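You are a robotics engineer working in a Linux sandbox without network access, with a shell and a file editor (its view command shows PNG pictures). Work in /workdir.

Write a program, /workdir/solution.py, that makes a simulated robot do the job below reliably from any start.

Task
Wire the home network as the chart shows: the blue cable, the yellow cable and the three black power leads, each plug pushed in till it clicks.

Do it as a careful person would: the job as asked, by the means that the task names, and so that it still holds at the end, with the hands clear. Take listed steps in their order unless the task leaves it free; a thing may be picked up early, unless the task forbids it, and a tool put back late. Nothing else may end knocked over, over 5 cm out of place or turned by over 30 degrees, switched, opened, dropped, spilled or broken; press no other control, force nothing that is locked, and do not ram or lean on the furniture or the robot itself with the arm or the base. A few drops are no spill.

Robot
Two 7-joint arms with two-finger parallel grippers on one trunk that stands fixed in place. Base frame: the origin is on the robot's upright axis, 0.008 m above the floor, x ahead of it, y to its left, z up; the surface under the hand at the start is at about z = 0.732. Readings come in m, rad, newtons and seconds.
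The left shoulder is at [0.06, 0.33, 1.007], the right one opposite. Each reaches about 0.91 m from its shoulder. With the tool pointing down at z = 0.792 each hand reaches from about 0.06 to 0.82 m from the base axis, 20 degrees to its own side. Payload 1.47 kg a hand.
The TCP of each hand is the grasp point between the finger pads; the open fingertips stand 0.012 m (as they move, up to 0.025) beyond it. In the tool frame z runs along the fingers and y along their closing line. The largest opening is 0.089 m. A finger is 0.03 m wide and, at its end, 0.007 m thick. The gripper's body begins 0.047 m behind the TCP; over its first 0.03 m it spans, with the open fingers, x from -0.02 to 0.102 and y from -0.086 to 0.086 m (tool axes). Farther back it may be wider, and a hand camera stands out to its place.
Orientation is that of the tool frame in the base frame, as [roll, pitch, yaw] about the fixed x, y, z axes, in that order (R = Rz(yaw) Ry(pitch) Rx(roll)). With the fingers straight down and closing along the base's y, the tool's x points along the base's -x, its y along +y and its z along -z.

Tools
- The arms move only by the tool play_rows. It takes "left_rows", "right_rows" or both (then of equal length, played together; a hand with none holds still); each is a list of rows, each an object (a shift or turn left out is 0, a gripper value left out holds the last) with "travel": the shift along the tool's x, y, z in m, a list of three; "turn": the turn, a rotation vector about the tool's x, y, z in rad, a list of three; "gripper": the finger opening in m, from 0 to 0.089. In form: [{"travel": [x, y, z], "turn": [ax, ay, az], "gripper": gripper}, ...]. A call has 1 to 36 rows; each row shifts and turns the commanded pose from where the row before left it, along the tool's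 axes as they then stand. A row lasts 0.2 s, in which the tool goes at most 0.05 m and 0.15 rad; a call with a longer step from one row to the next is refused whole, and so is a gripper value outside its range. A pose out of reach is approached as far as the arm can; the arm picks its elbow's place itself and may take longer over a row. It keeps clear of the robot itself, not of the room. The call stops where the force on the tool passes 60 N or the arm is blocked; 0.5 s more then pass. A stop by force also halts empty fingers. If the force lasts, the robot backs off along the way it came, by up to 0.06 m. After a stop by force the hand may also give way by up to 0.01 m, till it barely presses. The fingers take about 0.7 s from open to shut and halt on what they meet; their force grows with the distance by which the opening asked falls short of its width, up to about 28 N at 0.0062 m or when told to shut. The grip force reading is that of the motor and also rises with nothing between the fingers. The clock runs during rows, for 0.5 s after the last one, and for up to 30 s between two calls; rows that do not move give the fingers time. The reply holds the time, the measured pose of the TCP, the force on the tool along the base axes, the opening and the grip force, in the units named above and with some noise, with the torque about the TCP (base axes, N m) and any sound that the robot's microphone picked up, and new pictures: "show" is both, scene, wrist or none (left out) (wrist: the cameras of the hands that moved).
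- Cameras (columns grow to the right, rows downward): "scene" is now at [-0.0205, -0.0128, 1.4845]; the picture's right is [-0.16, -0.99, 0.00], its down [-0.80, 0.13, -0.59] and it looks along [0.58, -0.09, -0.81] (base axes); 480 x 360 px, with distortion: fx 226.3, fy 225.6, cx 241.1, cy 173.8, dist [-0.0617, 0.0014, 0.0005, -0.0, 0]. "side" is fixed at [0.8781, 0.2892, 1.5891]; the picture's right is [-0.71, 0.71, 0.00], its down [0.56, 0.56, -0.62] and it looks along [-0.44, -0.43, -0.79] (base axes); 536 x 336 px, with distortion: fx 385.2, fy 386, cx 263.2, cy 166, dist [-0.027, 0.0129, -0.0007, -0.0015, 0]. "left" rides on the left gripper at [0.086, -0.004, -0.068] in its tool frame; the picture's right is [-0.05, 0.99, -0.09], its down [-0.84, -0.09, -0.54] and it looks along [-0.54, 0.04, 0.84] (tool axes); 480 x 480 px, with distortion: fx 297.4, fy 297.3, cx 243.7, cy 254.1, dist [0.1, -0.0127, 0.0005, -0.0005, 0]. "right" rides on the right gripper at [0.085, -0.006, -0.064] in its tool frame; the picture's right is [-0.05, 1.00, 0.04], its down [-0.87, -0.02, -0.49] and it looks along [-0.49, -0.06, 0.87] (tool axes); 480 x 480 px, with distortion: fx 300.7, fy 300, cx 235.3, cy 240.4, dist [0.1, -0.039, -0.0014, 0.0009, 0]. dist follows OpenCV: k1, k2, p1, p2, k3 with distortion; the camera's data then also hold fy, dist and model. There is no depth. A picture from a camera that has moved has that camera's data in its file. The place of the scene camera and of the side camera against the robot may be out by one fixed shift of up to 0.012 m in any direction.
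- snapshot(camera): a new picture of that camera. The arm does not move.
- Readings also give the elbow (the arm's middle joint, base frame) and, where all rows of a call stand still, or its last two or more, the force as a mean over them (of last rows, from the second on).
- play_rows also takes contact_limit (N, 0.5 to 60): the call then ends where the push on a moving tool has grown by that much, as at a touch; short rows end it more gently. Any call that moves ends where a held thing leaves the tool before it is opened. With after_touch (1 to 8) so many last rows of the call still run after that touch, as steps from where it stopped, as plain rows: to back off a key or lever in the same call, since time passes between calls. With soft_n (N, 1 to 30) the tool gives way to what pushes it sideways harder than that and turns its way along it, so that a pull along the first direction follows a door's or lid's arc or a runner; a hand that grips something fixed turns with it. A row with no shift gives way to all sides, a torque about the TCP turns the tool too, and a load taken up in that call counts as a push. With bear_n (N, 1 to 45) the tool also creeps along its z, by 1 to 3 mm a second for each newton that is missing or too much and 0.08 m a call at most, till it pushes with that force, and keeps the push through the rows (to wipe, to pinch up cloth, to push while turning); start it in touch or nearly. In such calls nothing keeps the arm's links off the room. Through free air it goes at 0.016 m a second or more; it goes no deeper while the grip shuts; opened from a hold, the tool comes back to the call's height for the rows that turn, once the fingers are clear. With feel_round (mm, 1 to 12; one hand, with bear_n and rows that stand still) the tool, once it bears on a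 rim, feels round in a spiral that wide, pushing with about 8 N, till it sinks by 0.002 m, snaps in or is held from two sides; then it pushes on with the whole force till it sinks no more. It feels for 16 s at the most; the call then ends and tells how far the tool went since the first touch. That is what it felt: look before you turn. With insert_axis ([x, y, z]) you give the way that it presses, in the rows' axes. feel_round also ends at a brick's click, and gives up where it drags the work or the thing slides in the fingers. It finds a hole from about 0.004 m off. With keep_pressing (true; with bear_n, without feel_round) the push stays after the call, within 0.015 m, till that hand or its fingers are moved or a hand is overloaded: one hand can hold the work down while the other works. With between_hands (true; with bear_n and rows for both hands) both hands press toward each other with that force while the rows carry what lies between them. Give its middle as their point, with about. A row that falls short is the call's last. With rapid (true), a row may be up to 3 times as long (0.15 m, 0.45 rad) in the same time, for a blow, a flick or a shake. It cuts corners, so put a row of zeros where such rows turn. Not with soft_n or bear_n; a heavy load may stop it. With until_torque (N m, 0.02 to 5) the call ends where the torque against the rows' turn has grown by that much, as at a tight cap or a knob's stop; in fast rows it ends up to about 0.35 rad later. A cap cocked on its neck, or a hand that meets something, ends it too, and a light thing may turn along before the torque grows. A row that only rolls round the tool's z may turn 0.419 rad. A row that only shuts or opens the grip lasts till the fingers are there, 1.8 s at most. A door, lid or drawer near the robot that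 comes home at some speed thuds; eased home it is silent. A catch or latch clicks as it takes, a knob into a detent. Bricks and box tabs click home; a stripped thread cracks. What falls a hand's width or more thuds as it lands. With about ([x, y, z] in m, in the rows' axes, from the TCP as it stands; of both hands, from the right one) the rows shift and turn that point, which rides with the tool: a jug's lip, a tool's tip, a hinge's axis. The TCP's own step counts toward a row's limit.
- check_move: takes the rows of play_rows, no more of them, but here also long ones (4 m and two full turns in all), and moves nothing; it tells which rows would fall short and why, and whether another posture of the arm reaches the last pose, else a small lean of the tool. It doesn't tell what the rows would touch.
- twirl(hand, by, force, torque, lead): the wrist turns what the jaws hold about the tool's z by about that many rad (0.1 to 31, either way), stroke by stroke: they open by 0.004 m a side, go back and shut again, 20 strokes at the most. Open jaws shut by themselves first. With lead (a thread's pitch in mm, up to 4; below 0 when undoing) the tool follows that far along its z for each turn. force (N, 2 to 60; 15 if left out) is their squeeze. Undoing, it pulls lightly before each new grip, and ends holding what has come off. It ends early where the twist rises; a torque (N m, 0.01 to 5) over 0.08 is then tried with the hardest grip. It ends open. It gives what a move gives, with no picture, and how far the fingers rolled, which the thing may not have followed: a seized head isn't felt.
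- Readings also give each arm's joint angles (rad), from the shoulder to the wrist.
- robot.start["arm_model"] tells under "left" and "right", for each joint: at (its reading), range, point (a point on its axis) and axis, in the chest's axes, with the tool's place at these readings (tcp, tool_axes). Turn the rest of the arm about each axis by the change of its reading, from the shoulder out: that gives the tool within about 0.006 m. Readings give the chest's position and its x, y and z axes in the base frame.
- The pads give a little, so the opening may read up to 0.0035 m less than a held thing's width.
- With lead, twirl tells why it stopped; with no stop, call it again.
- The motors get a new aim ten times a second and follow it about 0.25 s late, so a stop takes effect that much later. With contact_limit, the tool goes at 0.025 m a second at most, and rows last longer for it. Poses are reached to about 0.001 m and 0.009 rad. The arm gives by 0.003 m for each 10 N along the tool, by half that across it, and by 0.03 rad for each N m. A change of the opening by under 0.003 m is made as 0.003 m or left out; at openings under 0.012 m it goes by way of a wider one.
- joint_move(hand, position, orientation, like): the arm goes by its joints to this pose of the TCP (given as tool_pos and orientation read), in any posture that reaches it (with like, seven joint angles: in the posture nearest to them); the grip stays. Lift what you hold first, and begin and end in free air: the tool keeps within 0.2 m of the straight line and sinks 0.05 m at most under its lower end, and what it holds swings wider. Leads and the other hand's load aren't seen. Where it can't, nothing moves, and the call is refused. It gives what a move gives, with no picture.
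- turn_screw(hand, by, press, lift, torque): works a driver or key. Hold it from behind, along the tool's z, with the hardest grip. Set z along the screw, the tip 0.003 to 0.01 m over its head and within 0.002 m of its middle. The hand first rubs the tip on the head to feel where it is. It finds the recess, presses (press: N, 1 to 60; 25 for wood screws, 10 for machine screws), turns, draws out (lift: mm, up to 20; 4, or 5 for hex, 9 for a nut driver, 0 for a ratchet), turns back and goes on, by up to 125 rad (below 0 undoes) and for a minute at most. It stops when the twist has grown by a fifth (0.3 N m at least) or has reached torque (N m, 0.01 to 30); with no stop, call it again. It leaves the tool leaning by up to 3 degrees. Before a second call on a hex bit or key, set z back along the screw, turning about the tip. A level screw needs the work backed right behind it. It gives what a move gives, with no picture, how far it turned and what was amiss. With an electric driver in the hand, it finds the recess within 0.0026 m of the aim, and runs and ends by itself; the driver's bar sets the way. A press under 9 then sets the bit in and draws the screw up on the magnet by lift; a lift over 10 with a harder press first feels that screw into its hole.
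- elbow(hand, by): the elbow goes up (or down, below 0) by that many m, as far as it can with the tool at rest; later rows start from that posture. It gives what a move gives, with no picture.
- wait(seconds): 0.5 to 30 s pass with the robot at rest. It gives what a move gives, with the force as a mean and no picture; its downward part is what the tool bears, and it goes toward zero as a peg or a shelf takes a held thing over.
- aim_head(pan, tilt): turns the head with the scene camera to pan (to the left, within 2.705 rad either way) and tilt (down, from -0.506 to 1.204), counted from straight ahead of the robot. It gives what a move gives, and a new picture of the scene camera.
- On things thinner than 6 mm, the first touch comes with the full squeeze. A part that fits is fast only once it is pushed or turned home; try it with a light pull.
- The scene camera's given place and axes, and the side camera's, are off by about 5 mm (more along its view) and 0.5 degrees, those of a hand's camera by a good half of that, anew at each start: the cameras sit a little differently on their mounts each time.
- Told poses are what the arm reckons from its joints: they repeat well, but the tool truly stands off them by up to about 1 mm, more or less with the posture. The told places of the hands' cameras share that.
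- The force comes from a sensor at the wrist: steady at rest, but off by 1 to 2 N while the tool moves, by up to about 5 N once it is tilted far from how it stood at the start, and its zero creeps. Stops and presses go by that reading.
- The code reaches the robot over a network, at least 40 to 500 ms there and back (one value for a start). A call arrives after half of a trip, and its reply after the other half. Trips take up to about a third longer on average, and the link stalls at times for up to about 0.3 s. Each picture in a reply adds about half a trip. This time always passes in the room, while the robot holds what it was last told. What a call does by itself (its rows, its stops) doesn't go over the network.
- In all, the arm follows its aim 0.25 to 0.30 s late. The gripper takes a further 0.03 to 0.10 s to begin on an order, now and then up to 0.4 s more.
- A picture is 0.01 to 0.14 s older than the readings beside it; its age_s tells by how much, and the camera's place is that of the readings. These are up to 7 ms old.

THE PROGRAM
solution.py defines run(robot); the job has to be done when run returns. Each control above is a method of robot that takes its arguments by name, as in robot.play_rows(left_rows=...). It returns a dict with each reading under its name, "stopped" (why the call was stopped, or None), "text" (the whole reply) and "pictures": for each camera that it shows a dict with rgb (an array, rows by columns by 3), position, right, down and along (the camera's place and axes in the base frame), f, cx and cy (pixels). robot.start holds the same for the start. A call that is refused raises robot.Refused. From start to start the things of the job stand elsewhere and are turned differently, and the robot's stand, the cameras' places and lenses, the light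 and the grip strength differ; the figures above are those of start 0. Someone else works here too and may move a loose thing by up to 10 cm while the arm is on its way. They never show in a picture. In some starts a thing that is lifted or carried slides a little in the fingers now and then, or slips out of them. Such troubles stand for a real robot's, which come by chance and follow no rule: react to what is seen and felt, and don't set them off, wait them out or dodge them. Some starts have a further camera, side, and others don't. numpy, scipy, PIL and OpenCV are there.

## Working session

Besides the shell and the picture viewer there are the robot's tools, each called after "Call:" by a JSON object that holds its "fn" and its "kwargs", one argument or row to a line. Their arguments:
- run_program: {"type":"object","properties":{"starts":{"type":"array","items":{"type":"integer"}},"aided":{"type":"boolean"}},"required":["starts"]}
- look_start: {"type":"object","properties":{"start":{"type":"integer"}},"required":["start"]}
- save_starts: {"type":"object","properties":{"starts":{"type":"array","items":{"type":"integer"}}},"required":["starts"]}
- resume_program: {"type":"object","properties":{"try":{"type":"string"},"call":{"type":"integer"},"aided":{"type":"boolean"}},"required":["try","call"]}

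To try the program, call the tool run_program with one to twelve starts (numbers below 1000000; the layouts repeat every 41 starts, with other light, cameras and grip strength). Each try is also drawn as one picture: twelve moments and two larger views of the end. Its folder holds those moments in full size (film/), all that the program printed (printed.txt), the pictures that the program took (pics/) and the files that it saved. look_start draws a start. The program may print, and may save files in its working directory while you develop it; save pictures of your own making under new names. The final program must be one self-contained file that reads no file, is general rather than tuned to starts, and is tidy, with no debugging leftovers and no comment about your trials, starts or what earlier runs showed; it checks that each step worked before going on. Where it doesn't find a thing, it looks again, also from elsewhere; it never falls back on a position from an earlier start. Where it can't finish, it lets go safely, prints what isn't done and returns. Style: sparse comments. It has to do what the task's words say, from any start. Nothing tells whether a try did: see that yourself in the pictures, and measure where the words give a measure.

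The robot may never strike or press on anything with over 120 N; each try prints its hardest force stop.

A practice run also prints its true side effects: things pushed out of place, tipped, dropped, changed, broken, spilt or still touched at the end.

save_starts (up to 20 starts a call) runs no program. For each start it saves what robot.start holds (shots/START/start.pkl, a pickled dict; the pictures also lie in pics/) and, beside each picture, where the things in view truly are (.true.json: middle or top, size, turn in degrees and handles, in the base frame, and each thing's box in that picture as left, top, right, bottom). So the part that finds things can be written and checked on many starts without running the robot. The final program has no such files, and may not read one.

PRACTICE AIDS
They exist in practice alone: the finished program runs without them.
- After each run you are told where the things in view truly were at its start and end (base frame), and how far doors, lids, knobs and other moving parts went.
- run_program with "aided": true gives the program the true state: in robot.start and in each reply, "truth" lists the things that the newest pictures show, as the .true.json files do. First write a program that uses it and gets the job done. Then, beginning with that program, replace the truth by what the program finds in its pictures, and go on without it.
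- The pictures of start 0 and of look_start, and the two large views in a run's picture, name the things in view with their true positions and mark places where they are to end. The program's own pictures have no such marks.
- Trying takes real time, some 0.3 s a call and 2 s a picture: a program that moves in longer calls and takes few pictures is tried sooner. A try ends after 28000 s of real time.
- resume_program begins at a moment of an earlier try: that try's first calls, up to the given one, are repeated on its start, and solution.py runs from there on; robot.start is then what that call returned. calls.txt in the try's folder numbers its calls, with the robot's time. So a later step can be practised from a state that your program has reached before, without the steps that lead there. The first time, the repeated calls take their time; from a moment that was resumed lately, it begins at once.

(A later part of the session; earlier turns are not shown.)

```bash
cd /workdir/dev; cat p5_arms.py p6_plan.py; cat mk.sh; ls
```

```text
# ---------------------------------------------------------------- arms

TIP = np.array([0, 0, 0.0246])
EASY_POSTURE = np.array([-1.0, 0.45, 1.2, 2.0, -0.3, 1.3, -2.5])


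class Arms:
    """Moves the hands through stances and keeps the latest readings."""

    def __init__(self, robot):
        self.robot = robot
        self.reading, self.sounds = {}, ''
        self.now = {hand: np.zeros(6) for hand in HANDS}
        self.take(robot.start)
        self.shoulder = {hand: np.add(robot.start['chest position'], robot.start['arm_model'][hand]['point'][0])
                         for hand in HANDS}
        self.shift, self.eye, self.fits = {}, {}, {hand: [] for hand in HANDS}
        for hand in HANDS:
            self.calibrate(hand)

    def take(self, reply):
        self.reading = {**{k: v for k, v in self.reading.items() if k.startswith(('left_', 'right_'))}, **reply}
        self.sounds += str(reply.get('heard') or '')
        for hand in HANDS:
            self.locate(hand, self.now[hand][3])

    def locate(self, hand, near_yaw):
        point, axes = tool_pose(self.reading, hand)
        yaw, lean, pitch = Rotation.from_matrix(axes @ FINGERS_DOWN).as_euler('ZXY')
        self.now[hand] = np.r_[point, near_yaw + wrap(yaw - near_yaw), -pitch, lean]

    def call(self, name, **arguments):
        self.take(getattr(self.robot, name)(**arguments))

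    def opening(self, hand):
        return self.reading[hand + '_grip_width']

    def force(self, hand):
        return np.array(self.reading[hand + '_contact_force'])

    def pictured(self, hand):
        if hand not in (self.reading.get('pictures') or {}):
            self.call('snapshot', camera=hand)
        return self.reading

    def view(self, hand, reading=None):
        return View(reading or self.pictured(hand), hand, self.shift[hand])

    def calibrate(self, hand):
        view = View(self.pictured(hand), hand)
        shift, quality = camera_shift(view)
        self.fits[hand].append((quality, shift @ view.tool))
        least = max(0.5, max(q for q, _ in self.fits[hand]) - 0.15)
        self.shift[hand] = np.median([s for q, s in self.fits[hand] if q >= least] or [np.zeros(3)], 0)
        self.eye[hand] = (view.eye - view.tcp) @ view.tool + self.shift[hand]

    def stretch(self, hand, stances):
        """The share of the arm's comfortable reach that stances take."""
        down = tool_axes(*stances[..., 3:].T)[..., 2]
        arm = stances[..., :3] - 0.15 * down - self.shoulder[hand]
        along = (arm * down).sum(-1)
        return np.hypot(along, np.sqrt((arm * arm).sum(-1) - along ** 2) - 0.076) / 0.628

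    def strain(self, hand, stances, most=0.98):
        """Grows from 0 for stances too far from the shoulder or too near it."""
        stretch = self.stretch(hand, stances)
        return 10 * np.abs(stretch - np.clip(stretch, 0.34, most))

    def rows(self, hand, way, step, swing=0.125):
        rows, last = [], self.now[hand]
        for goal in way:
            change = goal - last
            count = max(np.linalg.norm(change[:3]) / step, (np.hypot(*change[3:5]) + abs(change[5])) / swing, 1)
            for here in np.linspace(last, goal, int(np.ceil(count)) + 1)[1:]:
                axes = tool_axes(*last[3:])
                rows.append({'travel': ((here - last)[:3] @ axes).tolist(),
                             'turn': Rotation.from_matrix(axes.T @ tool_axes(*here[3:])).as_rotvec().tolist()})
                last = here
        return rows

    def move(self, ways, step=0.045, opening=None, look=False, **options):
        """Plays each hand's way, all at once, and tells whether they got to its end."""
        rows = {hand: self.rows(hand, way, step) for hand, way in ways.items()}
        yaws = {hand: (self.now[hand][3] + way[-1][3]) / 2 for hand, way in ways.items()}
        count = max(map(len, rows.values())) + look
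        for hand in rows:
            rows[hand] += [{} for _ in range(count - len(rows[hand]))]
            if opening is not None:
                rows[hand][0]['gripper'] = opening
        for first in range(0, count, 36):
            show = {'show': 'wrist'} if look and first + 36 >= count else {}
            self.call('play_rows', **{h + '_rows': r[first:first + 36] for h, r in rows.items()}, **show, **options)
            arrived = not self.reading['stopped'] and 'out of reach' not in self.reading['text']
            if not arrived:
                break
        for hand, yaw in yaws.items():
            self.locate(hand, yaw)
        return arrived

    def reaches(self, hand, way):
        return 'fall short' not in self.robot.check_move(**{hand + '_rows': self.rows(hand, way, 0.15, 0.4)})['text']

    def guarded(self, hand, way, step, force):
        return self.move({hand: way}, step, contact_limit=force)

    def grip(self, hand, opening):
        self.call('play_rows', **{hand + '_rows': [{'gripper': opening}]})
        return self.opening(hand)

    def ease(self, hand, slack=1.0):
        """Brings an arm whose joints have wandered back to an easy posture."""
        off = np.abs(self.reading[hand + '_joint angles'] - EASY_POSTURE)
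        if (off > slack * np.array([1.5, 1.3, 1.6, 2.0, 1.6, 1.25, 2.0])).any():
            try:
                self.call('joint_move', hand=hand, position=[0.4, SIDE[hand] * 0.3, 1.1],
                          orientation=[np.pi, 0, np.pi], like=EASY_POSTURE.tolist())
            except self.robot.Refused:
                return
            self.locate(hand, 0.0)


# ---------------------------------------------------------------- planning

CARRY_HEIGHT = 0.065
PINCH = 0.018       # the opening for taking a cord
PLAY = 0.011        # how much wider than a plug the fingers open


@dataclass
class Grasp:
    stance: np.ndarray
    width: float            # of the plug between the pads
    endwise: bool
    ready: bool             # the plug can go into its socket like this
    clutter: float
    cost: float


@dataclass
class Hold:
    """A plug in a hand: its tip in the tool frame, and the hand's extra yaw, tilt and lean when the plug is level."""
    hand: str
    plug: Plug
    grasp: Grasp
    tip: np.ndarray
    turn: float
    tilt: float
    lean: float
    firm: bool

    def at(self, tip, yaw):
        return stance(tip, yaw + self.turn, self.tilt, self.lean, of=self.tip)


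def in_room(points, stances):
    """Tool frame points for each of several stances."""
    return np.einsum('nij,kj->nki', tool_axes(*stances[:, 3:].T), points) + stances[:, None, :3]


def backed(one, by):
    return np.r_[one[:3] - by * tool_axes(*one[3:])[:, 2], one[3:]]


def moved(one, by):
    return np.r_[one[:3] + by, one[3:]]


def within_wrist(hand, bench, stances):
    """The same finger positions, with the hand turned half round where the wrist needs that."""
    yaw = wrap(stances[:, 3] - bench.yaw)
    flip = SIDE[hand] * yaw < -0.5
    turned = np.c_[stances[:, :3], bench.yaw + yaw + flip * np.pi * SIDE[hand], stances[:, 4:]]
    turned[flip, 4:] *= -1
    return turned


def hand_outline(opening):
    profile = [(0.015, 0.007, 0), (0.0155, 0.012, 0.016), (0.0175, 0.015, 0.03), (0.018, 0.019, 0.046),
               (0.018, 0.033, 0.061), (0.018, 0.04, 0.072)]
    fingers = [lattice([-x, 0, x], [-opening / 2 - y, opening / 2 + y], [TIP[2] - back]) for x, y, back in profile]
    return np.concatenate(fingers + [lattice([-0.028, 0.028], [-0.065, 0, 0.065], [-0.047]),
                                     lattice([0.065, 0.105], [-0.025, 0.025], [-0.047, -0.09]),
                                     lattice([-0.07, 0.05], [-0.05, 0.05], [-0.1])])


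def clearance(bench, taken, stances, opening, device_top=0.074):
    """How far the hand stays from the devices, the aerials, the chart and the plugs in the taken sockets."""
    along, out, up = bench.coordinates(in_room(hand_outline(opening), stances))
    blocks = [(-0.06, 0.76, 0.002, device_top), (0.53, 0.75, -0.06, 0.2), (0.0, 0.72, -0.115, 0.3)]
    blocks += [(s - 0.008, s + 0.008, 0.042, 0.052) for s in taken]
    gaps = [np.max([first - along, along - last, out - front, up - top], 0) for first, last, front, top in blocks]
    return np.min(gaps, (0, 2))


def clutter(views, stances, opening, plug=None):
    """The share of the fingertips' way down that something other than the plug seems to lie in."""
    across = opening / 2 + np.linspace(-0.003, 0.008, 6)
    points = in_room(lattice(span(0.016, 0.002), np.r_[across, -across], TIP[2] - [0.0005, 0.004, 0.008]), stances)
    blocked = ramp(occupied(views, points), 0.4, 0.75)
    if plug:
        blocked *= np.abs((points - plug.place) @ heading(plug.pose[3] + np.pi / 2)) > plug.kind.half[1]
    return blocked.reshape(len(stances), -1, 3).max(2).mean(1)


# Each way of taking a plug gives the width held, the stances, which of them leave the plug's end free, and costs.

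def by_sides(plug, floor):
    half, axes = np.array(plug.kind.half), plug_axes(np.r_[plug.pose[:5], 0])
    shift, tilt, lean, lift = lattice([-0.007, -0.011, -0.016, -0.02, 0, 0.007, 0.013, 0.019],
                                      [0.12, 0.04, 0.25, 0.4, -0.2, -0.4], span(0.2, 0.1), [0.0015, 0.0055]).T
    tool = tool_axes(plug.pose[3], tilt, lean)
    down = tool_axes(plug.pose[3], 0 * tilt, lean)[:, :, 2]
    tips = plug.place + shift[:, None] * axes[:, 0]
    lowest = tips[:, 2] - 0.0145 * np.abs(tool[:, 2, 0]) - (half[1] + PLAY / 2 + 0.007) * np.abs(tool[:, 2, 1])
    tips = tips + down * np.minimum((lowest - floor - lift) / -down[:, 2], half[2] + 0.002)[:, None]
    side = plug.place + lattice(np.linspace(-1, 1, 15), [0], np.linspace(-0.93, 0.93, 12)) * half @ axes.T
    x, _, z = np.einsum('nki,nij->jnk', side - tips[:, None], tool)
    covered = ((np.abs(x) < 0.015) & (z < -0.0005)).mean(1)
    level = tilt - plug.pose[4]
    ready = (shift < -0.005) & (level > 0) & (level < 0.48) & (np.abs(lean) < 0.15) & (covered > 0.3)
    cost = np.where(covered > 0.14, 0.5 * np.abs(lean) + 0.2 * np.abs(np.abs(tilt) - 0.12) - covered, np.inf)
    return 2 * half[1], stance(tips, plug.pose[3], tilt, lean, of=TIP), ready, cost


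def by_ends(plug, floor):
    """Just above the nose and the strain relief: for a plug beside the plank, or to roll one over."""
    slants = [(0.55, 0)] if plug.rolls else [(0.35, 0.009), (0.32, 0.011), (0.29, 0.013), (0.27, 0.015)]
    tilt, shift = np.repeat(slants, 2, 0).T
    turn = np.resize([1, -1], len(tilt)) * np.copysign(np.pi / 2, plug.rolls)
    middle = np.r_[plug.place[:2], max(plug.place[2], floor + plug.kind.half[2 - plug.rolls % 2])]
    of = TIP + [0, 0, 0.0038 if plug.colour == 'black' else 0.0066] - np.outer(shift, [1, 0, 0])
    cost = np.array([-3, -2.5]) if plug.rolls else 0.2 + 0.03 * np.arange(len(tilt))
    return 2 * plug.kind.half[0], stance(middle, plug.pose[3] + turn, tilt, of=of), np.zeros(len(tilt), bool), cost


def by_relief(plug, floor):
    """So that the fingers bear on the body from behind: for a plug that slides in them when it is pushed."""
    tips = plug.place - plug.axis * (plug.kind.half[0] + 0.0165)
    tips[2] = max(tips[2] - 0.006, floor + 0.0018)
    return 0.0075, stance(tips[None], plug.pose[3], 0.04, of=TIP), np.ones(1, bool), -1.2


def cord_grasps(hand, bench, spots):
    """Stances that pinch a cord on the table at spots given as rows of x, y, z and the cord's heading."""
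    return within_wrist(hand, bench, np.c_[spots[:, :2], np.full(len(spots), bench.table + TIP[2]),
                                           spots[:, 3] + np.pi, np.zeros((len(spots), 2))])


def crowding(views, poses):
    """How much lies where plugs at these poses (x, y, z, yaw) and the fingers round them would be."""
    patch = lattice(span(0.039, 0.003), span(0.03, 0.003), [0])
    weight = np.exp(-(patch[:, 0] / 0.034) ** 4 - (patch[:, 1] / 0.024) ** 4)
    shown = seen(views, 'any', placed(patch, poses))
    return np.where(np.isfinite(shown).any(0), ramp(known_mean(shown), 0.1, 0.6), 0.5) @ weight / weight.sum()


def under_cord(bench, plug, points, margin=0.0):
    """Which points the plug's cord may come to lie on when it is plugged in."""
    socket = -SOCKET_Y[plug.socket]
    first, last = sorted((socket, (socket + bench.coordinates(plug.place)[0]) / 2))
    along, out, _ = bench.coordinates(points)
    return np.max([first - 0.06 - along, along - last - 0.06, out - 0.19], 0) < margin
cd /workdir/dev; cat p[0-9]_*.py > src.py
base.py
bench.py
build.sh
crop.py
e1.py
ed.py
lint.py
mk.sh
old_arms.py
old_job1.txt
old_src.py
p1_cam.py
p2_row.py
p3_chart.py
p4_old.py
p4_plugs.py
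p5_arms.py
p6_plan.py
p7_job.py
pic.py
rows.pkl
s.sh
src.py
sv.py
t0.py
t_chart.py
t_dev.py
t_fing.py
t_grasp.py
t_plug.py
t_row.py
t_row2.py
util.py
v.sh
w.sh
wrap.py
x1.py
x10.py
x11.py
x12.py
x13.py
x14.py
x15.py
x16.py
x17.py
x18.py
x2.py
x3.py
x4.py
x5.py
x6.py
x7.py
x8.py
x9.py
z.py
```

```bash
cd /workdir/dev; sed -n 1,340p p7_job.py
```

```text
# ---------------------------------------------------------------- the job

class Wiring:
    def __init__(self, robot):
        self.arms = Arms(robot)
        self.bench = None
        self.sockets = np.zeros((len(SOCKET_Y), 3))
        self.links = []
        self.plugs = [Plug(colour, end=end) for colour in ['black'] * 3 + ['yellow', 'blue'] for end in HANDS]
        self.leads = Leads(self.plugs)
        self.views, self.mirages, self.visits, self.grasps = [], [], [], []
        self.hold, self.pops, self.slips = None, 0, []

    # ---- getting about

    def camera(self, hand, along, out, up, tilt):
        return stance(self.bench.point(along, out, up), self.bench.yaw, tilt, of=self.arms.eye[hand])

    def aside(self, hand):
        return self.camera(hand, 0.35 - SIDE[hand] * 0.55, 0.24, 0.29, 0.0)

    def over(self, hand, goal, height=0.115):
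        """A way to the goal that keeps the hand high, and away from the devices while it turns."""
        start, ends = self.arms.now[hand], []
        turning = abs(goal[3] - start[3]) > 0.3
        for one in (start, goal):
            _, out, up = self.bench.coordinates(one[:3])
            high = moved(one, UP * max(0, height - up))
            ends.append([high, moved(high, self.bench.out * max(0, 0.09 - out) * turning)])
        way = [start] + ends[0] + ends[1][::-1] + [goal]
        return [b for a, b in zip(way, way[1:]) if np.abs(a - b).max() > 0.001][:-1] + [goal]

    def look(self, goals):
        if not self.arms.move({hand: self.over(hand, goal) for hand, goal in goals.items()}, opening=OPEN, look=True):
            for hand, goal in goals.items():
                self.arms.guarded(hand, self.over(hand, goal), 0.02, 15)
        return [paint(self.arms.view(hand), self.bench) for hand in goals]

    def look_closely(self, hand, point):
        """Three views of a point, by this hand if it reaches far enough."""
        along, out, up = self.bench.coordinates(point)

        def goals():
            return [self.camera(hand, along + SIDE[hand] * aside, np.clip(out + nearer, 0.075, 0.33), up + 0.188, tilt)
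                    for aside, nearer, tilt in ((-0.07, 0.08, -0.05), (0.07, 0.08, -0.05), (0, -0.02, -0.22))]
        if self.arms.stretch(hand, np.array(goals())).max() > 1.03:
            hand = self.nearest_hand(point)
        self.park(OTHER[hand])
        return [self.look({hand: goal})[0] for goal in goals()]

    def park(self, *hands):
        ways = {hand: self.over(hand, self.aside(hand)) for hand in hands
                if np.abs(self.aside(hand) - self.arms.now[hand]).max() > 0.03}
        if ways:
            self.arms.move(ways)

    def withdraw(self, hand):
        """Takes the empty hand up. A cord that has caught on the fingers is shed by moving them."""
        arms = self.arms
        arms.move({hand: [backed(arms.now[hand], 0.035)]}, step=0.02)
        top = moved(arms.now[hand], UP * max(0.005, 0.115 - self.bench.coordinates(arms.now[hand][:3])[2]))
        for opening in (0, OPEN, PINCH):
            if arms.guarded(hand, [top], 0.02, 7):
                return
            dbg('SNARED', arms.force(hand))
            arms.grip(hand, opening)

    def taken(self):
        return [self.bench.coordinates(self.sockets[plug.socket])[0] for plug in self.plugs if plug.seated]

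    def nearest_hand(self, point):
        return min(HANDS, key=lambda hand: np.linalg.norm(point - self.arms.shoulder[hand]))

    # ---- getting to know the place

    def find_devices(self):
        for hand in HANDS:
            self.arms.ease(hand, 0.5)
        for x, y, z, tilt in ((0.36, 0.25, 1.04, 0.1), (0.42, 0.2, 1.08, 0.15), (0.32, 0.3, 1.1, 0.1)):
            self.arms.move({hand: [stance(np.array([x, SIDE[hand] * y - 0.03, z]), 0.0, tilt)] for hand in HANDS},
                           opening=OPEN, look=True)
            for hand in HANDS:
                self.arms.calibrate(hand)
            row, match = find_row([self.arms.view(hand) for hand in HANDS])
            dbg('row', row, match)
            if match > 0.25:
                self.bench = Bench(row, row[2] - SOCKET_HEIGHT)
                if self.measure_sockets():
                    return
        raise Stuck('the devices were not found')

    def measure_sockets(self):
        matches = np.zeros(len(SOCKET_Y))
        for devices in ((0, 2), (1, 3)):
            readings = {hand: [] for hand in HANDS}
            for aside, *rest in ((-0.04, 0.15, 0.14, 0.42), (0, 0.105, 0.195, 0.1), (0.04, 0.15, 0.14, 0.42)):
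                self.look({hand: self.camera(hand, aside - SOCKET_Y[SOCKET_DEVICE == device].mean(), *rest)
                           for hand, device in zip(HANDS, devices)})
                for hand in HANDS:
                    self.arms.calibrate(hand)
                    readings[hand].append(self.arms.reading)
            for hand, device in zip(HANDS, devices):
                views, own = [self.arms.view(hand, reading) for reading in readings[hand]], SOCKET_DEVICE == device
                self.sockets[own], matches[own] = find_sockets(views, self.bench.row, device)
        x, y, z = self.sockets.T
        line = np.polyfit(y, x, 1)
        dbg('sockets', matches, (np.polyval(line, y) - x) * 1000, (z - z.mean()) * 1000, np.diff(y) * -1000)
        if matches.mean() < 0.7 or np.abs(np.polyval(line, y) - x).max() > 0.004 or np.ptp(z) > 0.007:
            return False
        row = np.array([np.polyval(line, y[0]), y[0], z.mean(), -np.arctan(line[0])])
        self.bench = Bench(row, row[2] - SOCKET_HEIGHT)
        return True

    def read_links(self):
        readings = []
        for hand, along, out in (('left', 0.3, 0.15), ('left', 0.38, 0.17), ('left', 0.24, 0.13),
                                 ('right', 0.46, 0.13), ('right', 0.38, 0.15), ('right', 0.32, 0.19)):
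            self.park(OTHER[hand])
            links = read_chart(self.look({hand: self.camera(hand, along, out, 0.27, 0.85)})[0], self.bench.row)
            dbg('chart', links)
            if links:
                readings.append(sorted(links, key=lambda link: link[1:]))
                if readings.count(readings[-1]) > 1:
                    break
        if not readings:
            raise Stuck('the chart could not be read')
        self.links = max(readings, key=readings.count)

    def touch_table(self):
        """Finds the table's height with the fingers, at a bare spot for each hand."""
        heights = []
        for hand in HANDS:
            self.park(OTHER[hand])
            spots = self.bench.point(*lattice(0.35 - SIDE[hand] * np.arange(0.1, 0.38, 0.02),
                                              np.arange(0.07, 0.25, 0.01), [0]).T)
            stances = stance(spots, self.bench.yaw, of=TIP)
            down = stances[(crowding(self.views, np.c_[spots, stances[:, 3]]) + self.arms.strain(hand, stances)).argmin()]
            self.arms.move({hand: self.over(hand, moved(down, UP * 0.025))}, opening=0.015)
            self.arms.guarded(hand, [moved(down, UP * 0.005)], 0.004, 5)
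            if not self.arms.guarded(hand, [moved(down, UP * -0.007)], 0.001, 3.5):
                heights.append(self.arms.now[hand][2] - TIP[2] - 0.0006)
            dbg('touch', hand, heights, self.bench.table, self.arms.reading[hand + '_contact_force'])
            self.withdraw(hand)
        heights = [h for h in heights if abs(h - self.bench.table) < 0.005 and h < min(heights) + 0.0022]
        if heights:
            self.bench = Bench(self.bench.row, np.mean(heights))

    # ---- finding plugs

    def loose(self, colour=None):
        return [plug for plug in self.plugs if not plug.seated and colour in (None, plug.colour)]

    def survey(self):
        """Looks over the table, checks the seated plugs and finds the loose ones."""
        bench, self.views, widened, pops = self.bench, [], False, self.unchecked_pops()
        for aside, *rest in ((0.35, 0.27, 0.27, -0.15), (0.15, 0.27, 0.27, -0.15),
                             (0.15, 0.21, 0.25, 0.05), (0.35, 0.21, 0.25, 0.05)):
            self.views += self.look({hand: self.camera(hand, 0.35 - SIDE[hand] * aside, *rest) for hand in HANDS})
        self.check_seats(pops)
        for colour in filter(self.loose, KINDS):
            plugs, found = self.loose(colour), []
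            for least, *region in SEARCHES:
                if sum(one.match > 0.5 for one in found) < len(plugs):
                    if region[0] > 0 and not widened:
                        self.views, widened = self.views + self.look({'right': self.aside('right')}), True
                    found = distinct(found + [
                        one for one in find_plugs(self.views, colour, bench.grid(*region))
                        if one.match > min(0.7, least + 0.2 * count_near(self.mirages, one.place, 0.008))])
            for pair in follow(plugs, found, bench):
                dbg('MIX', [tell(self, p) for p in pair])
                self.leads.mix(*pair)
            dbg('survey', colour, np.round([f.match for f in found[:9]], 2), [tell(self, p) for p in plugs])
        for plug in self.loose():
            if plug.home is None and plug.match:
                plug.home = bench.coordinates(plug.place)[0]
        self.leads.check_lengths()
        for hand in HANDS:
            self.arms.ease(hand)

    def unchecked_pops(self):
        return self.arms.sounds.count('pop') - self.pops

    def check_seats(self, pops):
        """After the sound of a plug coming out, sees which socket is empty."""
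        shown = {plug: in_socket(self.views, self.bench, plug.colour, self.sockets[plug.socket])
                 for plug in self.plugs if plug.seated}
        for plug in sorted(shown, key=shown.get)[:pops]:
            dbg('UNSEATED', plug.socket, {p.socket: round(v, 2) for p, v in shown.items()})
            plug.seated = shown[plug] > 0.3
        self.pops += pops

    def inspect(self, hand, plug):
        """Measures a plug from close by. Returns the views, or None if it isn't where it was."""
        along, out, up = self.bench.coordinates(plug.place)
        up = up if plug.match else 0.007
        views = self.look_closely(hand, self.bench.point(along, out, up))
        near = span(0.016, 0.002)
        found = find_plugs(views, plug.colour, self.bench.point(along + near, out + near[:, None], up), close=True)
        found = [one for one in found if one.match > 0.3 and plug is min(
            self.loose(plug.colour), key=lambda known: np.linalg.norm(one.place - known.place) if known.home else 1)]
        if not found:
            dbg('inspect: none')
            self.mirages.append(plug.place)
            return None
        best = max(found, key=lambda one: one.match - 20 * np.linalg.norm((one.place - plug.place)[:2]))
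        raw = best.pose.copy()  # dbg
        settle(views, self.bench, best)
        plug.pose, plug.match = best.pose, best.match
        dbg('inspect', tell(self, plug, True), 'raw', round((raw[2] - self.bench.table) * 1000, 1), raw[4:])
        return views

    def haul_up(self, colour):
        """Draws back a cord of this colour that runs over the table's edge. Tells whether there was one."""
        edge = np.r_[lattice([-0.092], np.arange(0.0, 0.296, 0.002), [0.003]),
                     lattice(np.arange(-0.092, 0.85, 0.002), [0.296], [0.003])]
        spots = self.bench.point(*edge.T)
        shown = known_mean(seen(self.views, colour, spots)) * (np.abs(edge[:, 0] - 0.8) > 0.015)
        for plug in self.loose(colour):
            if plug.match:
                shown[np.linalg.norm(spots - plug.place, axis=1) < 0.1] = 0
        k = shown.argmax()
        dbg('haul', colour, edge[k], shown[k])
        if shown[k] > 0.4:
            inward, along = self.bench.point(MIDDLE, 0.05, 0) - spots[k], np.clip(edge[k, 0], 0.1, 0.6)
            way = self.bench.point([along, along + np.copysign(0.17, MIDDLE - along)], 0.11, [0.28, 0.015])
            self.drag(colour, np.r_[spots[k], np.arctan2(inward[1], inward[0])], way, 1.5)
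        return shown[k] > 0.4

    # ---- taking and laying down

    def reaches_socket(self, hand, plug, yaw, tilt):
        mouth = self.sockets[plug.socket] + self.bench.out * 0.012
        at = np.atleast_2d(stance(mouth, yaw, tilt, of=TIP))
        return (self.arms.stretch(hand, at) < 1) & (clearance(self.bench, [], at, 0.015, 0.0) > 0)

    def hand_for(self, plug):
        """The hand that best reaches both the plug and its socket, else the one nearest the plug."""
        effort = {}
        for hand in HANDS:
            stretch = self.arms.stretch(hand, stance(plug.place, plug.pose[3], 0.25, of=TIP))
            if stretch < 1 and self.reaches_socket(hand, plug, self.bench.yaw, 0.25)[0]:
                effort[hand] = stretch + (SIDE[hand] * wrap(plug.pose[3] - self.bench.yaw) < -0.5)
        return min(effort, key=effort.get) if effort else self.nearest_hand(plug.place)

    def choose_grasp(self, hand, plug, views, to_use):
        """The best way to take the plug that the arm reaches, if there is one."""
        arms, bench, grasps = self.arms, self.bench, []
        up = bench.coordinates(plug.place)[2]
        floor = up - plug.kind.half[2] if up > 0.06 else 0.0
        for way in [by_sides, by_ends] + [by_relief] * (to_use and self.slips.count(plug) + _BEHIND > 1):
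            width, stances, ready, cost = way(plug, bench.table + floor)
            stances = within_wrist(hand, bench, stances)
            gap = clearance(bench, self.taken(), stances, width + PLAY, floor - 0.006 if floor else 0.074)
            ready &= self.reaches_socket(hand, plug, stances[:, 3] - wrap(plug.pose[3] - bench.yaw), stances[:, 4])
            blocked = clutter(views, stances, width + PLAY, plug)
            cost = (cost + 8 * blocked + 0.7 * (to_use & ~ready) + np.interp(gap, [-0.003, 0, 0.008], [0.85, 0.25, 0])
                    + arms.strain(hand, stances) + 0.3 * count_near(self.grasps, stances[:, :3], 0.007))
            able = (gap > (-0.003 if way is by_ends else 0.002)) & (arms.stretch(hand, stances) < 1.03)
            grasps += [Grasp(stances[k], width, way is by_ends, bool(ready[k]), blocked[k], cost[k])
                       for k in np.flatnonzero(able & np.isfinite(cost))]
        while grasps:
            best = min(grasps, key=lambda grasp: grasp.cost)
            if arms.reaches(hand, self.over(hand, best.stance)):
                dbg('grasp', best.stance[3:], 'cost %.2f ready %d blocked %.3f width %.3f' % (best.cost, best.ready, best.clutter, best.width))
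                return best
            dbg('UNREACHABLE', best.stance)
            wrists = in_room(np.array([[0, 0, -0.15]]), np.array([grasp.stance for grasp in [best] + grasps]))
            grasps = list(itertools.compress(grasps, np.linalg.norm(wrists[1:] - wrists[0], axis=1) > 0.025))
        return None

    def misses(self, plug):
        return count_near(self.visits, plug.place, 0.012)

    def fetch(self, plug, to_use):
        """Takes a plug in hand; where it can't be got at, shifts it instead. Tells whether it is held."""
        unsure, misses = len(self.leads.partners(plug)) > 1, self.misses(plug)
        hand = self.hand_for(plug) if to_use and not (unsure or misses or plug.rolls) else self.nearest_hand(plug.place)
        dbg('FETCH' if to_use else 'SHIFT', hand, tell(self, plug), 'socket', plug.socket, 'tries', plug.tries, 'unsure' * unsure)
        views = self.inspect(hand, plug)
        if not views:
            return False
        self.park(OTHER[hand])
        grasp = self.choose_grasp(hand, plug, views, to_use)
        self.visits.append(plug.place)
        if not grasp or misses % 3 == (0 if grasp.clutter > 0.13 else 2):
            if self.tow(plug, views, 0.14 if grasp and misses < 2 else 0.3) or not grasp:
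                return False
        if self.pick(hand, plug, grasp):
            self.visits.pop()
            if unsure and hand == plug.end:
                self.tug()
        return self.hold is not None

    def reach_round(self, hand, plug, grasp):
        """Brings the open fingers round a plug, if it is still in its place. Tells how far they fell short."""
        arms, goal = self.arms, grasp.stance
        self.grasps.append(goal[:3])
        if not arms.move({hand: self.over(hand, backed(goal, 0.042))}, 0.03, grasp.width + PLAY, look=True):
            return np.inf
        view, at_rest = paint(arms.view(hand), self.bench), arms.force(hand)
        pose, match = climb(lambda poses: outline_match([view], plug.colour, poses, 0.0015),
                            plug.pose, [0.0007, 0.0007, 0, 0.03, 0, 0], 1)
        dbg('hover', match, (pose - plug.pose)[:4] * 1000)
        if match < 0.4 * plug.match or np.linalg.norm(pose[:3] - plug.place) > 0.004:
            dbg('MOVED', match, (pose - plug.pose)[:4] * 1000)
            return np.inf
        for above, step, force in ((0.014, 0.005, 6), (0, 0.002, 5), (0, 0.002, 5)):
            arms.guarded(hand, [backed(goal, above)], step, force)
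            short = np.linalg.norm(arms.now[hand][:3] - goal[:3])
            if short < 0.002 or np.linalg.norm(arms.force(hand) - at_rest) > 3:
                break
        return short

    def pick(self, hand, plug, grasp):
        arms, round_nose = self.arms, plug.colour == 'black'
        short = self.reach_round(hand, plug, grasp)
        spare = arms.grip(hand, 0) - grasp.width if short < 0.005 else -1
        dbg('pick short %.4f spare %.4f' % (short, spare), arms.force(hand), arms.reading[hand + '_grasp_force'])
        if not -0.003 < spare < (0.014 if grasp.endwise else 0.0055):
            arms.grip(hand, grasp.width + PLAY)
            self.withdraw(hand)
            return False
        square = -0.0009 < spare < 0.0016 or round_nose and spare > 0.004
        (point, tool), (yaw, tilt, lean) = tool_pose(arms.reading, hand), grasp.stance[3:]
        if not grasp.endwise:
            tilt = np.arctan(-(plug.axis @ tool[:, 2]) / (plug.axis @ tool[:, 0]))
            plug.pose[2] = max(plug.pose[2], self.bench.table + plug.kind.half[2] + spare / 2 * (spare > 0.0016))
            plug.rolls = 0 if round_nose or square else (-1) ** (plug.tries // 2)
        elif plug.rolls:
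            tilt, plug.rolls = -tilt, plug.rolls - np.sign(plug.rolls)
        if grasp.endwise: dbg('END', plug.rolls)  # dbg
        self.hold = Hold(hand, plug, grasp, (plug.tip - point) @ tool * [1, grasp.endwise, 1],
                         yaw - self.bench.yaw - wrap(plug.pose[3] - self.bench.yaw), tilt, lean,
                         grasp.ready and square and short < 0.004)
        arms.guarded(hand, [backed(arms.now[hand], 0.028)], 0.008, 12)
        return self.holding()

    def holding(self):
```

```bash
cd /workdir/dev; sed -n 340,660p p7_job.py
```

```text
    def holding(self):
        if self.hold and self.arms.opening(self.hold.hand) < min(0.009, 0.75 * self.hold.grasp.width):
            dbg('LOST', self.arms.opening(self.hold.hand))
            self.release()
        return self.hold is not None

    def release(self):
        hold, self.hold = self.hold, None
        self.arms.grip(hold.hand, max(hold.grasp.width + PLAY, self.arms.opening(hold.hand) + 0.006))
        self.withdraw(hold.hand)

    def held(self):
        """The held plug's tip and yaw; its pose is brought up to date."""
        hold, now = self.hold, self.arms.now[self.hold.hand]
        tip, yaw, kind = now[:3] + tool_axes(*now[3:]) @ hold.tip, now[3] - hold.turn, hold.plug.kind
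        hold.plug.pose = np.r_[tip - heading(yaw) * (kind.half[0] + kind.nose), yaw, 0, 0]
        return tip, yaw

    def carry(self, *goals):
        """Carries the held plug through the stances; if its cord catches, tries once more from higher up."""
        hand = self.hold.hand
        for height in (CARRY_HEIGHT, 2 * CARRY_HEIGHT):
            way = self.over(hand, goals[0], height + self.hold.tip[2]) + list(goals[1:])
            arrived = self.arms.guarded(hand, way, 0.03, 9)
            if not arrived:
                dbg('SNAG', tell(self, self.hold.plug), self.arms.force(hand))
                self.arms.guarded(hand, [moved(self.arms.now[hand], 0.012 * unit(self.arms.force(hand)))], 0.004, 25)
            self.held()
            if not self.holding() or arrived:
                return self.hold is not None
        return False

    def lay_down(self, clear_of=None):
        """Lays the held plug on a bare spot: out of another plug's way, else where a hand can go on to its socket."""
        arms, hold, bench = self.arms, self.hold, self.bench
        plug, yaw = hold.plug, self.held()[1]
        along, out, turn = lattice(np.arange(-0.03, 0.77, 0.015), np.arange(0.08, 0.255, 0.01), span(0.5, 0.5)).T
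        yaws = bench.yaw + np.clip(yaw - bench.yaw + turn, -1.9, 1.9)
        places = bench.point(along, out, 0.003)
        tips = places + heading(yaws) * (plug.kind.half[0] + plug.kind.nose) + UP * (plug.kind.half[2] - 0.0025)
        stances, way = hold.at(tips, yaws), places - plug.place
        cost = np.linalg.norm(way, axis=1) + np.maximum(0, -way @ plug.axis) + 0.06 * np.abs(turn)
        cost += arms.strain(hold.hand, stances, 0.96) + (clearance(bench, self.taken(), stances, 0.04) < 0.004)
        cost += SIDE[hold.hand] * (stances[:, 3] - bench.yaw) < -0.5
        cost += 3 * np.maximum(0, 0.08 + 0.05 * ramp(np.abs(yaws - bench.yaw), 1.0, 1.8) - out)
        if clear_of:
            cost += under_cord(bench, clear_of, places, 0.025)
        else:
            cost += arms.strain(self.nearest_hand(self.sockets[plug.socket]), stance(places, yaws, 0.1, of=TIP), 0.88)
        for other in self.leads.partners(plug):
            if other.match:
                taut = np.linalg.norm(places - other.place, axis=1) - plug.kind.length
                cost += 10 * np.maximum(0, taut + 0.06) if other.seated else np.maximum(0, taut)
        best = np.argsort(cost)[:700]
        crowd = crowding(self.views, np.c_[places, yaws][best])
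        k = best[(cost[best] + 4 * crowd).argmin()]
        dbg('lay down', along[k], out[k], yaws[k], 'crowd', crowd[(cost[best] + 4 * crowd).argmin()])
        if self.carry(moved(stances[k], UP * 0.02)):
            arms.guarded(hold.hand, [stances[k]], 0.003, 4)
        if self.hold:
            self.set_down()

    def set_down(self):
        """Lowers the held plug onto whatever is under it and lets go."""
        hand = self.hold.hand
        drop = self.held()[0][2] - self.bench.table - self.hold.plug.kind.half[2]
        if drop > 0.012:
            self.arms.guarded(hand, [moved(self.arms.now[hand], -UP * drop)], 0.003, 4)
            self.held()
        self.release()

    # ---- shifting a plug that can't be got at

    def tow(self, plug, close_views, longest):
        """Drags a plug to a freer place by its cord. Tells whether there was a place to take the cord."""
        bench, views = self.bench, close_views + self.views
        cord = trace_cord(views, bench, plug, longest)[2:]
        if not len(cord):
            return False
        hand = self.nearest_hand(plug.place)
        stances = cord_grasps(hand, bench, cord)
        leash = np.linalg.norm(cord[:, :3] - plug.place, axis=1)
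        cost = leash + 2 * clutter(views, stances + np.r_[UP * 0.002, 0, 0, 0], PINCH)
        cost += clearance(bench, self.taken(), stances, PINCH) < 0.004
        cost += (bench.coordinates(cord[:, :3])[1] > 0.295) + self.arms.strain(hand, stances)
        k = cost.argmin()
        dbg('tow cord', len(cord), 'leash', leash[k], 'cost', cost[k], bench.coordinates(cord[k, :3]))
        if cost[k] > 0.6:
            return False
        way = cord[k, :3] - plug.place
        turn, travel = lattice(span(1.2, 0.1), np.arange(0.04, 0.095, 0.01)).T
        yaws = np.arctan2(way[1], way[0]) + turn
        places = np.r_[plug.place[:2], bench.table + 0.003] + heading(yaws) * travel[:, None]
        ends = places + heading(yaws) * leash[k]
        along, out, _ = bench.coordinates(ends)
        cost = (travel + 0.03 * np.abs(turn) + 1.5 * crowding(views, np.c_[places, yaws])
                + 4 * np.maximum(0, 0.075 - bench.coordinates(places)[1])
                + 10 * np.maximum(0, np.maximum(np.abs(out - 0.15) - 0.08, np.abs(along - 0.35) - 0.39)))
        j = cost.argmin()
        dbg('tow to', bench.coordinates(places[j]), along[j], out[j], turn[j], cost[j])
        return self.drag(plug.colour, cord[k], ends[[j]] + UP * 0.012)

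    def drag(self, colour, spot, way, swing=0.3):
        """Pinches a cord near the spot (x, y, z, heading) and draws it along the way. Tells whether it got at it."""
        bench, arms, hand = self.bench, self.arms, self.nearest_hand(spot[:3])
        spot, match = fit_cord(self.look_closely(hand, spot[:3]), bench, colour, spot, swing)
        pinch = cord_grasps(hand, bench, spot[None])[0]
        dbg('cord', bench.coordinates(spot[:3]), spot[3], match)
        if match < 0.35 or clearance(bench, self.taken(), pinch[None], PINCH)[0] < 0:
            return False
        x, y, _ = way[0] - spot[:3]
        yaw = pinch[3] + wrap(np.arctan2(y, x) - spot[3]) / 2 - bench.yaw
        yaw = bench.yaw + SIDE[hand] * max(-0.5, SIDE[hand] * yaw)
        if arms.move({hand: self.over(hand, backed(pinch, 0.04))}, 0.03, PINCH):
            if arms.guarded(hand, [backed(pinch, 0.004)], 0.004, 6):
                arms.guarded(hand, [backed(pinch, -0.003)], 0.001, 3.5)
            arms.move({hand: [backed(arms.now[hand], 0.0003)]})
            width = arms.grip(hand, 0)
            dbg('pinch', width, arms.now[hand][2] - pinch[2], arms.force(hand))
            if width > 0.0015:
                arms.guarded(hand, [backed(pinch, 0.015), *stance(way, yaw, of=TIP)], 0.012, 8)
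                arms.guarded(hand, [backed(arms.now[hand], pinch[2] + 0.007 - arms.now[hand][2])], 0.004, 5)
            arms.grip(hand, PINCH + 0.006)
        self.withdraw(hand)
        return True

    # ---- telling the black leads apart

    def tug(self):
        """Draws the held plug outward, while the other hand watches, till it shows which far plug is on its cord."""
        bench, hold, leads = self.bench, self.hold, self.leads
        plug, watcher, length = hold.plug, OTHER[hold.hand], hold.plug.kind.length
        others = [other for other in self.loose(plug.colour) if other.end != plug.end and other.match]
        middle = np.mean([bench.coordinates(other.place)[0] for other in others] + [0.35 - SIDE[watcher] * 0.3])
        grid = bench.grid(middle - 0.28, middle + 0.28, 0.004, 0.32, 0.007)

        def watch():
            if others:
                follow(others, find_plugs([paint(self.arms.view(watcher), bench)], plug.colour, grid), bench, 0.04)
            return {other: other.place for other in others if other.match}
        self.look({watcher: self.camera(watcher, middle, 0.28, 0.32, 0.05)})
        before = watch()
        tip, yaw = self.held()
        along, out, _ = bench.coordinates(tip)
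        yaw += wrap(bench.yaw + SIDE[hold.hand] * np.pi / 2 - yaw)
        far = [other.place for other in leads.partners(plug) if other.home]
        outward = -SIDE[hold.hand]
        for tip in bench.point(np.arange(along, 0.35 + outward * 0.54, outward * 0.02), max(out, 0.08), 0.035):
            if far and np.linalg.norm(far - tip, axis=1).max() < length - 0.02:
                continue
            arrived = self.arms.guarded(hold.hand, [hold.at(tip, yaw)], 0.01, 6)
            self.held()
            if not self.holding():
                return
            now = watch()
            leads.check_lengths()
            taut = [other for other in leads.partners(plug)
                    if other.match and np.linalg.norm(other.place - plug.place) > length - 0.045]
            came = {other: (now[other] - before[other]) @ bench.along * outward for other in now if other in before}
            drawn = [other for other in taut if (came.get(other, 0) > 0.045 if arrived else other.seated)]
            dbg('tug', arrived, tell(self, plug), [(tell(self, o), round(came.get(o, 0) * 1000), round(np.linalg.norm(o.place - plug.place) * 1000)) for o in others], len(leads.orders))
            if len(drawn) == 1:
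                leads.join(plug, drawn[0])
            if not arrived or len(leads.partners(plug)) == 1:
                dbg('PAIRS', [(tell(self, a), tell(self, b)) for a, b in leads.pairs()[:3]], len(leads.orders))
                return

    # ---- plugging in

    def insert(self):
        """Pushes the held plug into its socket till it clicks, and lets go. Takes it back if it doesn't."""
        arms, bench, hold = self.arms, self.bench, self.hold
        hand, plug, mouth = hold.hand, hold.plug, self.sockets[hold.plug.socket]

        def at(out, up=0.0):
            return hold.at(mouth + bench.out * out + UP * up, bench.yaw)

        def depth():
            return (mouth - self.held()[0]) @ bench.out

        def push(force, step):
            further = plug.kind.nose - depth() + 0.003 + force * 0.0004
            arms.guarded(hand, [moved(arms.now[hand], -bench.out * further)], step, force)
            dbg('push', force, 'depth %.1f' % (depth() * 1000), (arms.now[hand] - at(0))[1:] * 1000, arms.opening(hand))

        def feel():
            arms.call('play_rows', **{hand + '_rows': [{}] * 3}, bear_n=14, feel_round=6, about=hold.tip.tolist(),
                      insert_axis=ahead.tolist())
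            dbg('FEEL', 'depth %.1f' % (depth() * 1000), (arms.now[hand] - at(0))[1:] * 1000, arms.opening(hand))
            if not clicked() and np.abs(arms.now[hand] - at(0))[3:].max() > 0.03:
                arms.guarded(hand, [hold.at(self.held()[0], bench.yaw)], 0.002, 20)

        def clicked():
            return arms.sounds.count('snap') > clicks

        def slipped():
            return depth() > plug.kind.nose + 0.002
        if not hold.firm or not self.reaches_socket(hand, plug, *at(0)[3:5])[0]:
            return
        if not self.carry(at(0.08, 0.02), at(0.012, 0.018), at(0.008)):
            return
        dbg('before', tell(self, plug, True))
        clicks, ahead = arms.sounds.count('snap'), -bench.out @ tool_axes(*at(0)[3:])
        for rise in (None, 0.0, 0.003, -0.003):
            arms.guarded(hand, [at(0.003, rise or 0.0)], 0.003, 25)
            if rise is None:
                push(14, 0.002)
            else:
                feel()
            for force in (28, 46):
                if depth() > 0.002 and not clicked() and not slipped():
                    push(force, 0.001)
            if clicked():
                plug.seated = True
                dbg('SEATED', plug.socket)
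                self.release()
            if not self.holding():
                return
            spent = slipped()
            arms.move({hand: [moved(arms.now[hand], bench.out * (depth() + 0.004))]}, step=0.003)
            if spent:
                self.slips.append(plug)
                break
        arms.move({hand: [at(0.03)]}, step=0.005)
        if self.holding():
            self.carry(moved(hold.grasp.stance, UP * 0.04))

    # ---- the whole job

    def assign(self):
        """Gives each plug its socket: the leads go to the links in their order along the row."""
        free = [link for link in self.links if not any(p.seated and p.socket in link[1:] for p in self.plugs)]
        for left, right in sorted(self.leads.pairs(), key=lambda pair: pair[1].home or 1):
            seated = {plug.socket for plug in (left, right) if plug.seated}
            link = next(one for one in (self.links if seated else free) if one[0] == left.colour and seated <= set(one))
            free = [one for one in free if one != link]
            left.socket, right.socket = link[1:]

    def turn(self, plug):
        """The order of work. Plugs that cross over go early, while the cords they may catch on are slack."""
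        link = next(link for link in self.links if plug.socket in link[1:])
        side = int(-SOCKET_Y[list(link[1:])].mean() > MIDDLE)
        crosses = plug.end != HANDS[side]
        return side if crosses and plug.colour == 'black' else 2 + 2 * side + crosses

    def in_the_way(self, plug):
        return [other for other in self.loose() if other is not plug and plug.match and other.match
                and other.shifts < 3 and under_cord(self.bench, plug, other.place)]

    def stranded(self):
        """The plugs that lie against the plank or are about to go over the table's edge."""
        places = {plug: self.bench.coordinates(plug.place) for plug in self.loose() if plug.match and plug.shifts < 5}
        return [plug for plug, (along, out, _) in places.items() if along < -0.09 or not 0.03 < out < 0.3]

    def beside(self, plug):
        """The plugs that may have been in the fingers' way, once a plug has been missed."""
        return [other for other in self.loose() if other is not plug and plug.match and other.match
                and other.shifts < 3 and self.misses(plug) and np.linalg.norm(other.place - plug.place) < 0.05]

    def urgency(self, plug):
        rivals = sum(self.turn(other) == self.turn(plug) for other in self.in_the_way(plug))
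        return plug.tries // 4, self.turn(plug), rivals, self.bench.coordinates(plug.place)[1] if plug.match else 1

    def step(self):
        """Gets the next plug one step on."""
        self.assign()
        plug = min(self.loose(), key=self.urgency)
        socket, others = plug.socket, self.stranded()[:1] or self.in_the_way(plug)
        others = self.beside((others + [plug])[0]) + others
        if others:
            other = min(others, key=lambda one: one.shifts)
            other.shifts += 1
            if self.fetch(other, False):
                self.lay_down(None if other is plug else plug)
            return
        plug.tries += 1 if plug.match else 3
        if not plug.match and (self.haul_up(plug.colour) or plug.pose is None):
            return
        if self.fetch(plug, True):
            self.assign()
            if plug.socket == socket and len(self.leads.partners(plug)) == 1:
                self.insert()
        if self.hold:
            self.lay_down()

    def work(self):
        self.find_devices()
        self.read_links()
        self.survey()
        self.touch_table()
        for _ in range(60):
            if any(plug.tries < 16 for plug in self.loose()):
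                self.step()
            elif not self.unchecked_pops():
                return
            self.survey()

    def finish(self):
        if self.hold:
            self.set_down()
        if self.bench:
            self.park(*HANDS)


def run(robot):
    job = Wiring(robot)
    for part in (job.work, job.finish):
        try:
            part()
        except (Stuck, robot.Refused) as reason:
            print('Stopped:', reason)
    for plug in job.loose():
        print('Not done: a %s plug is not plugged in' % plug.colour)
```

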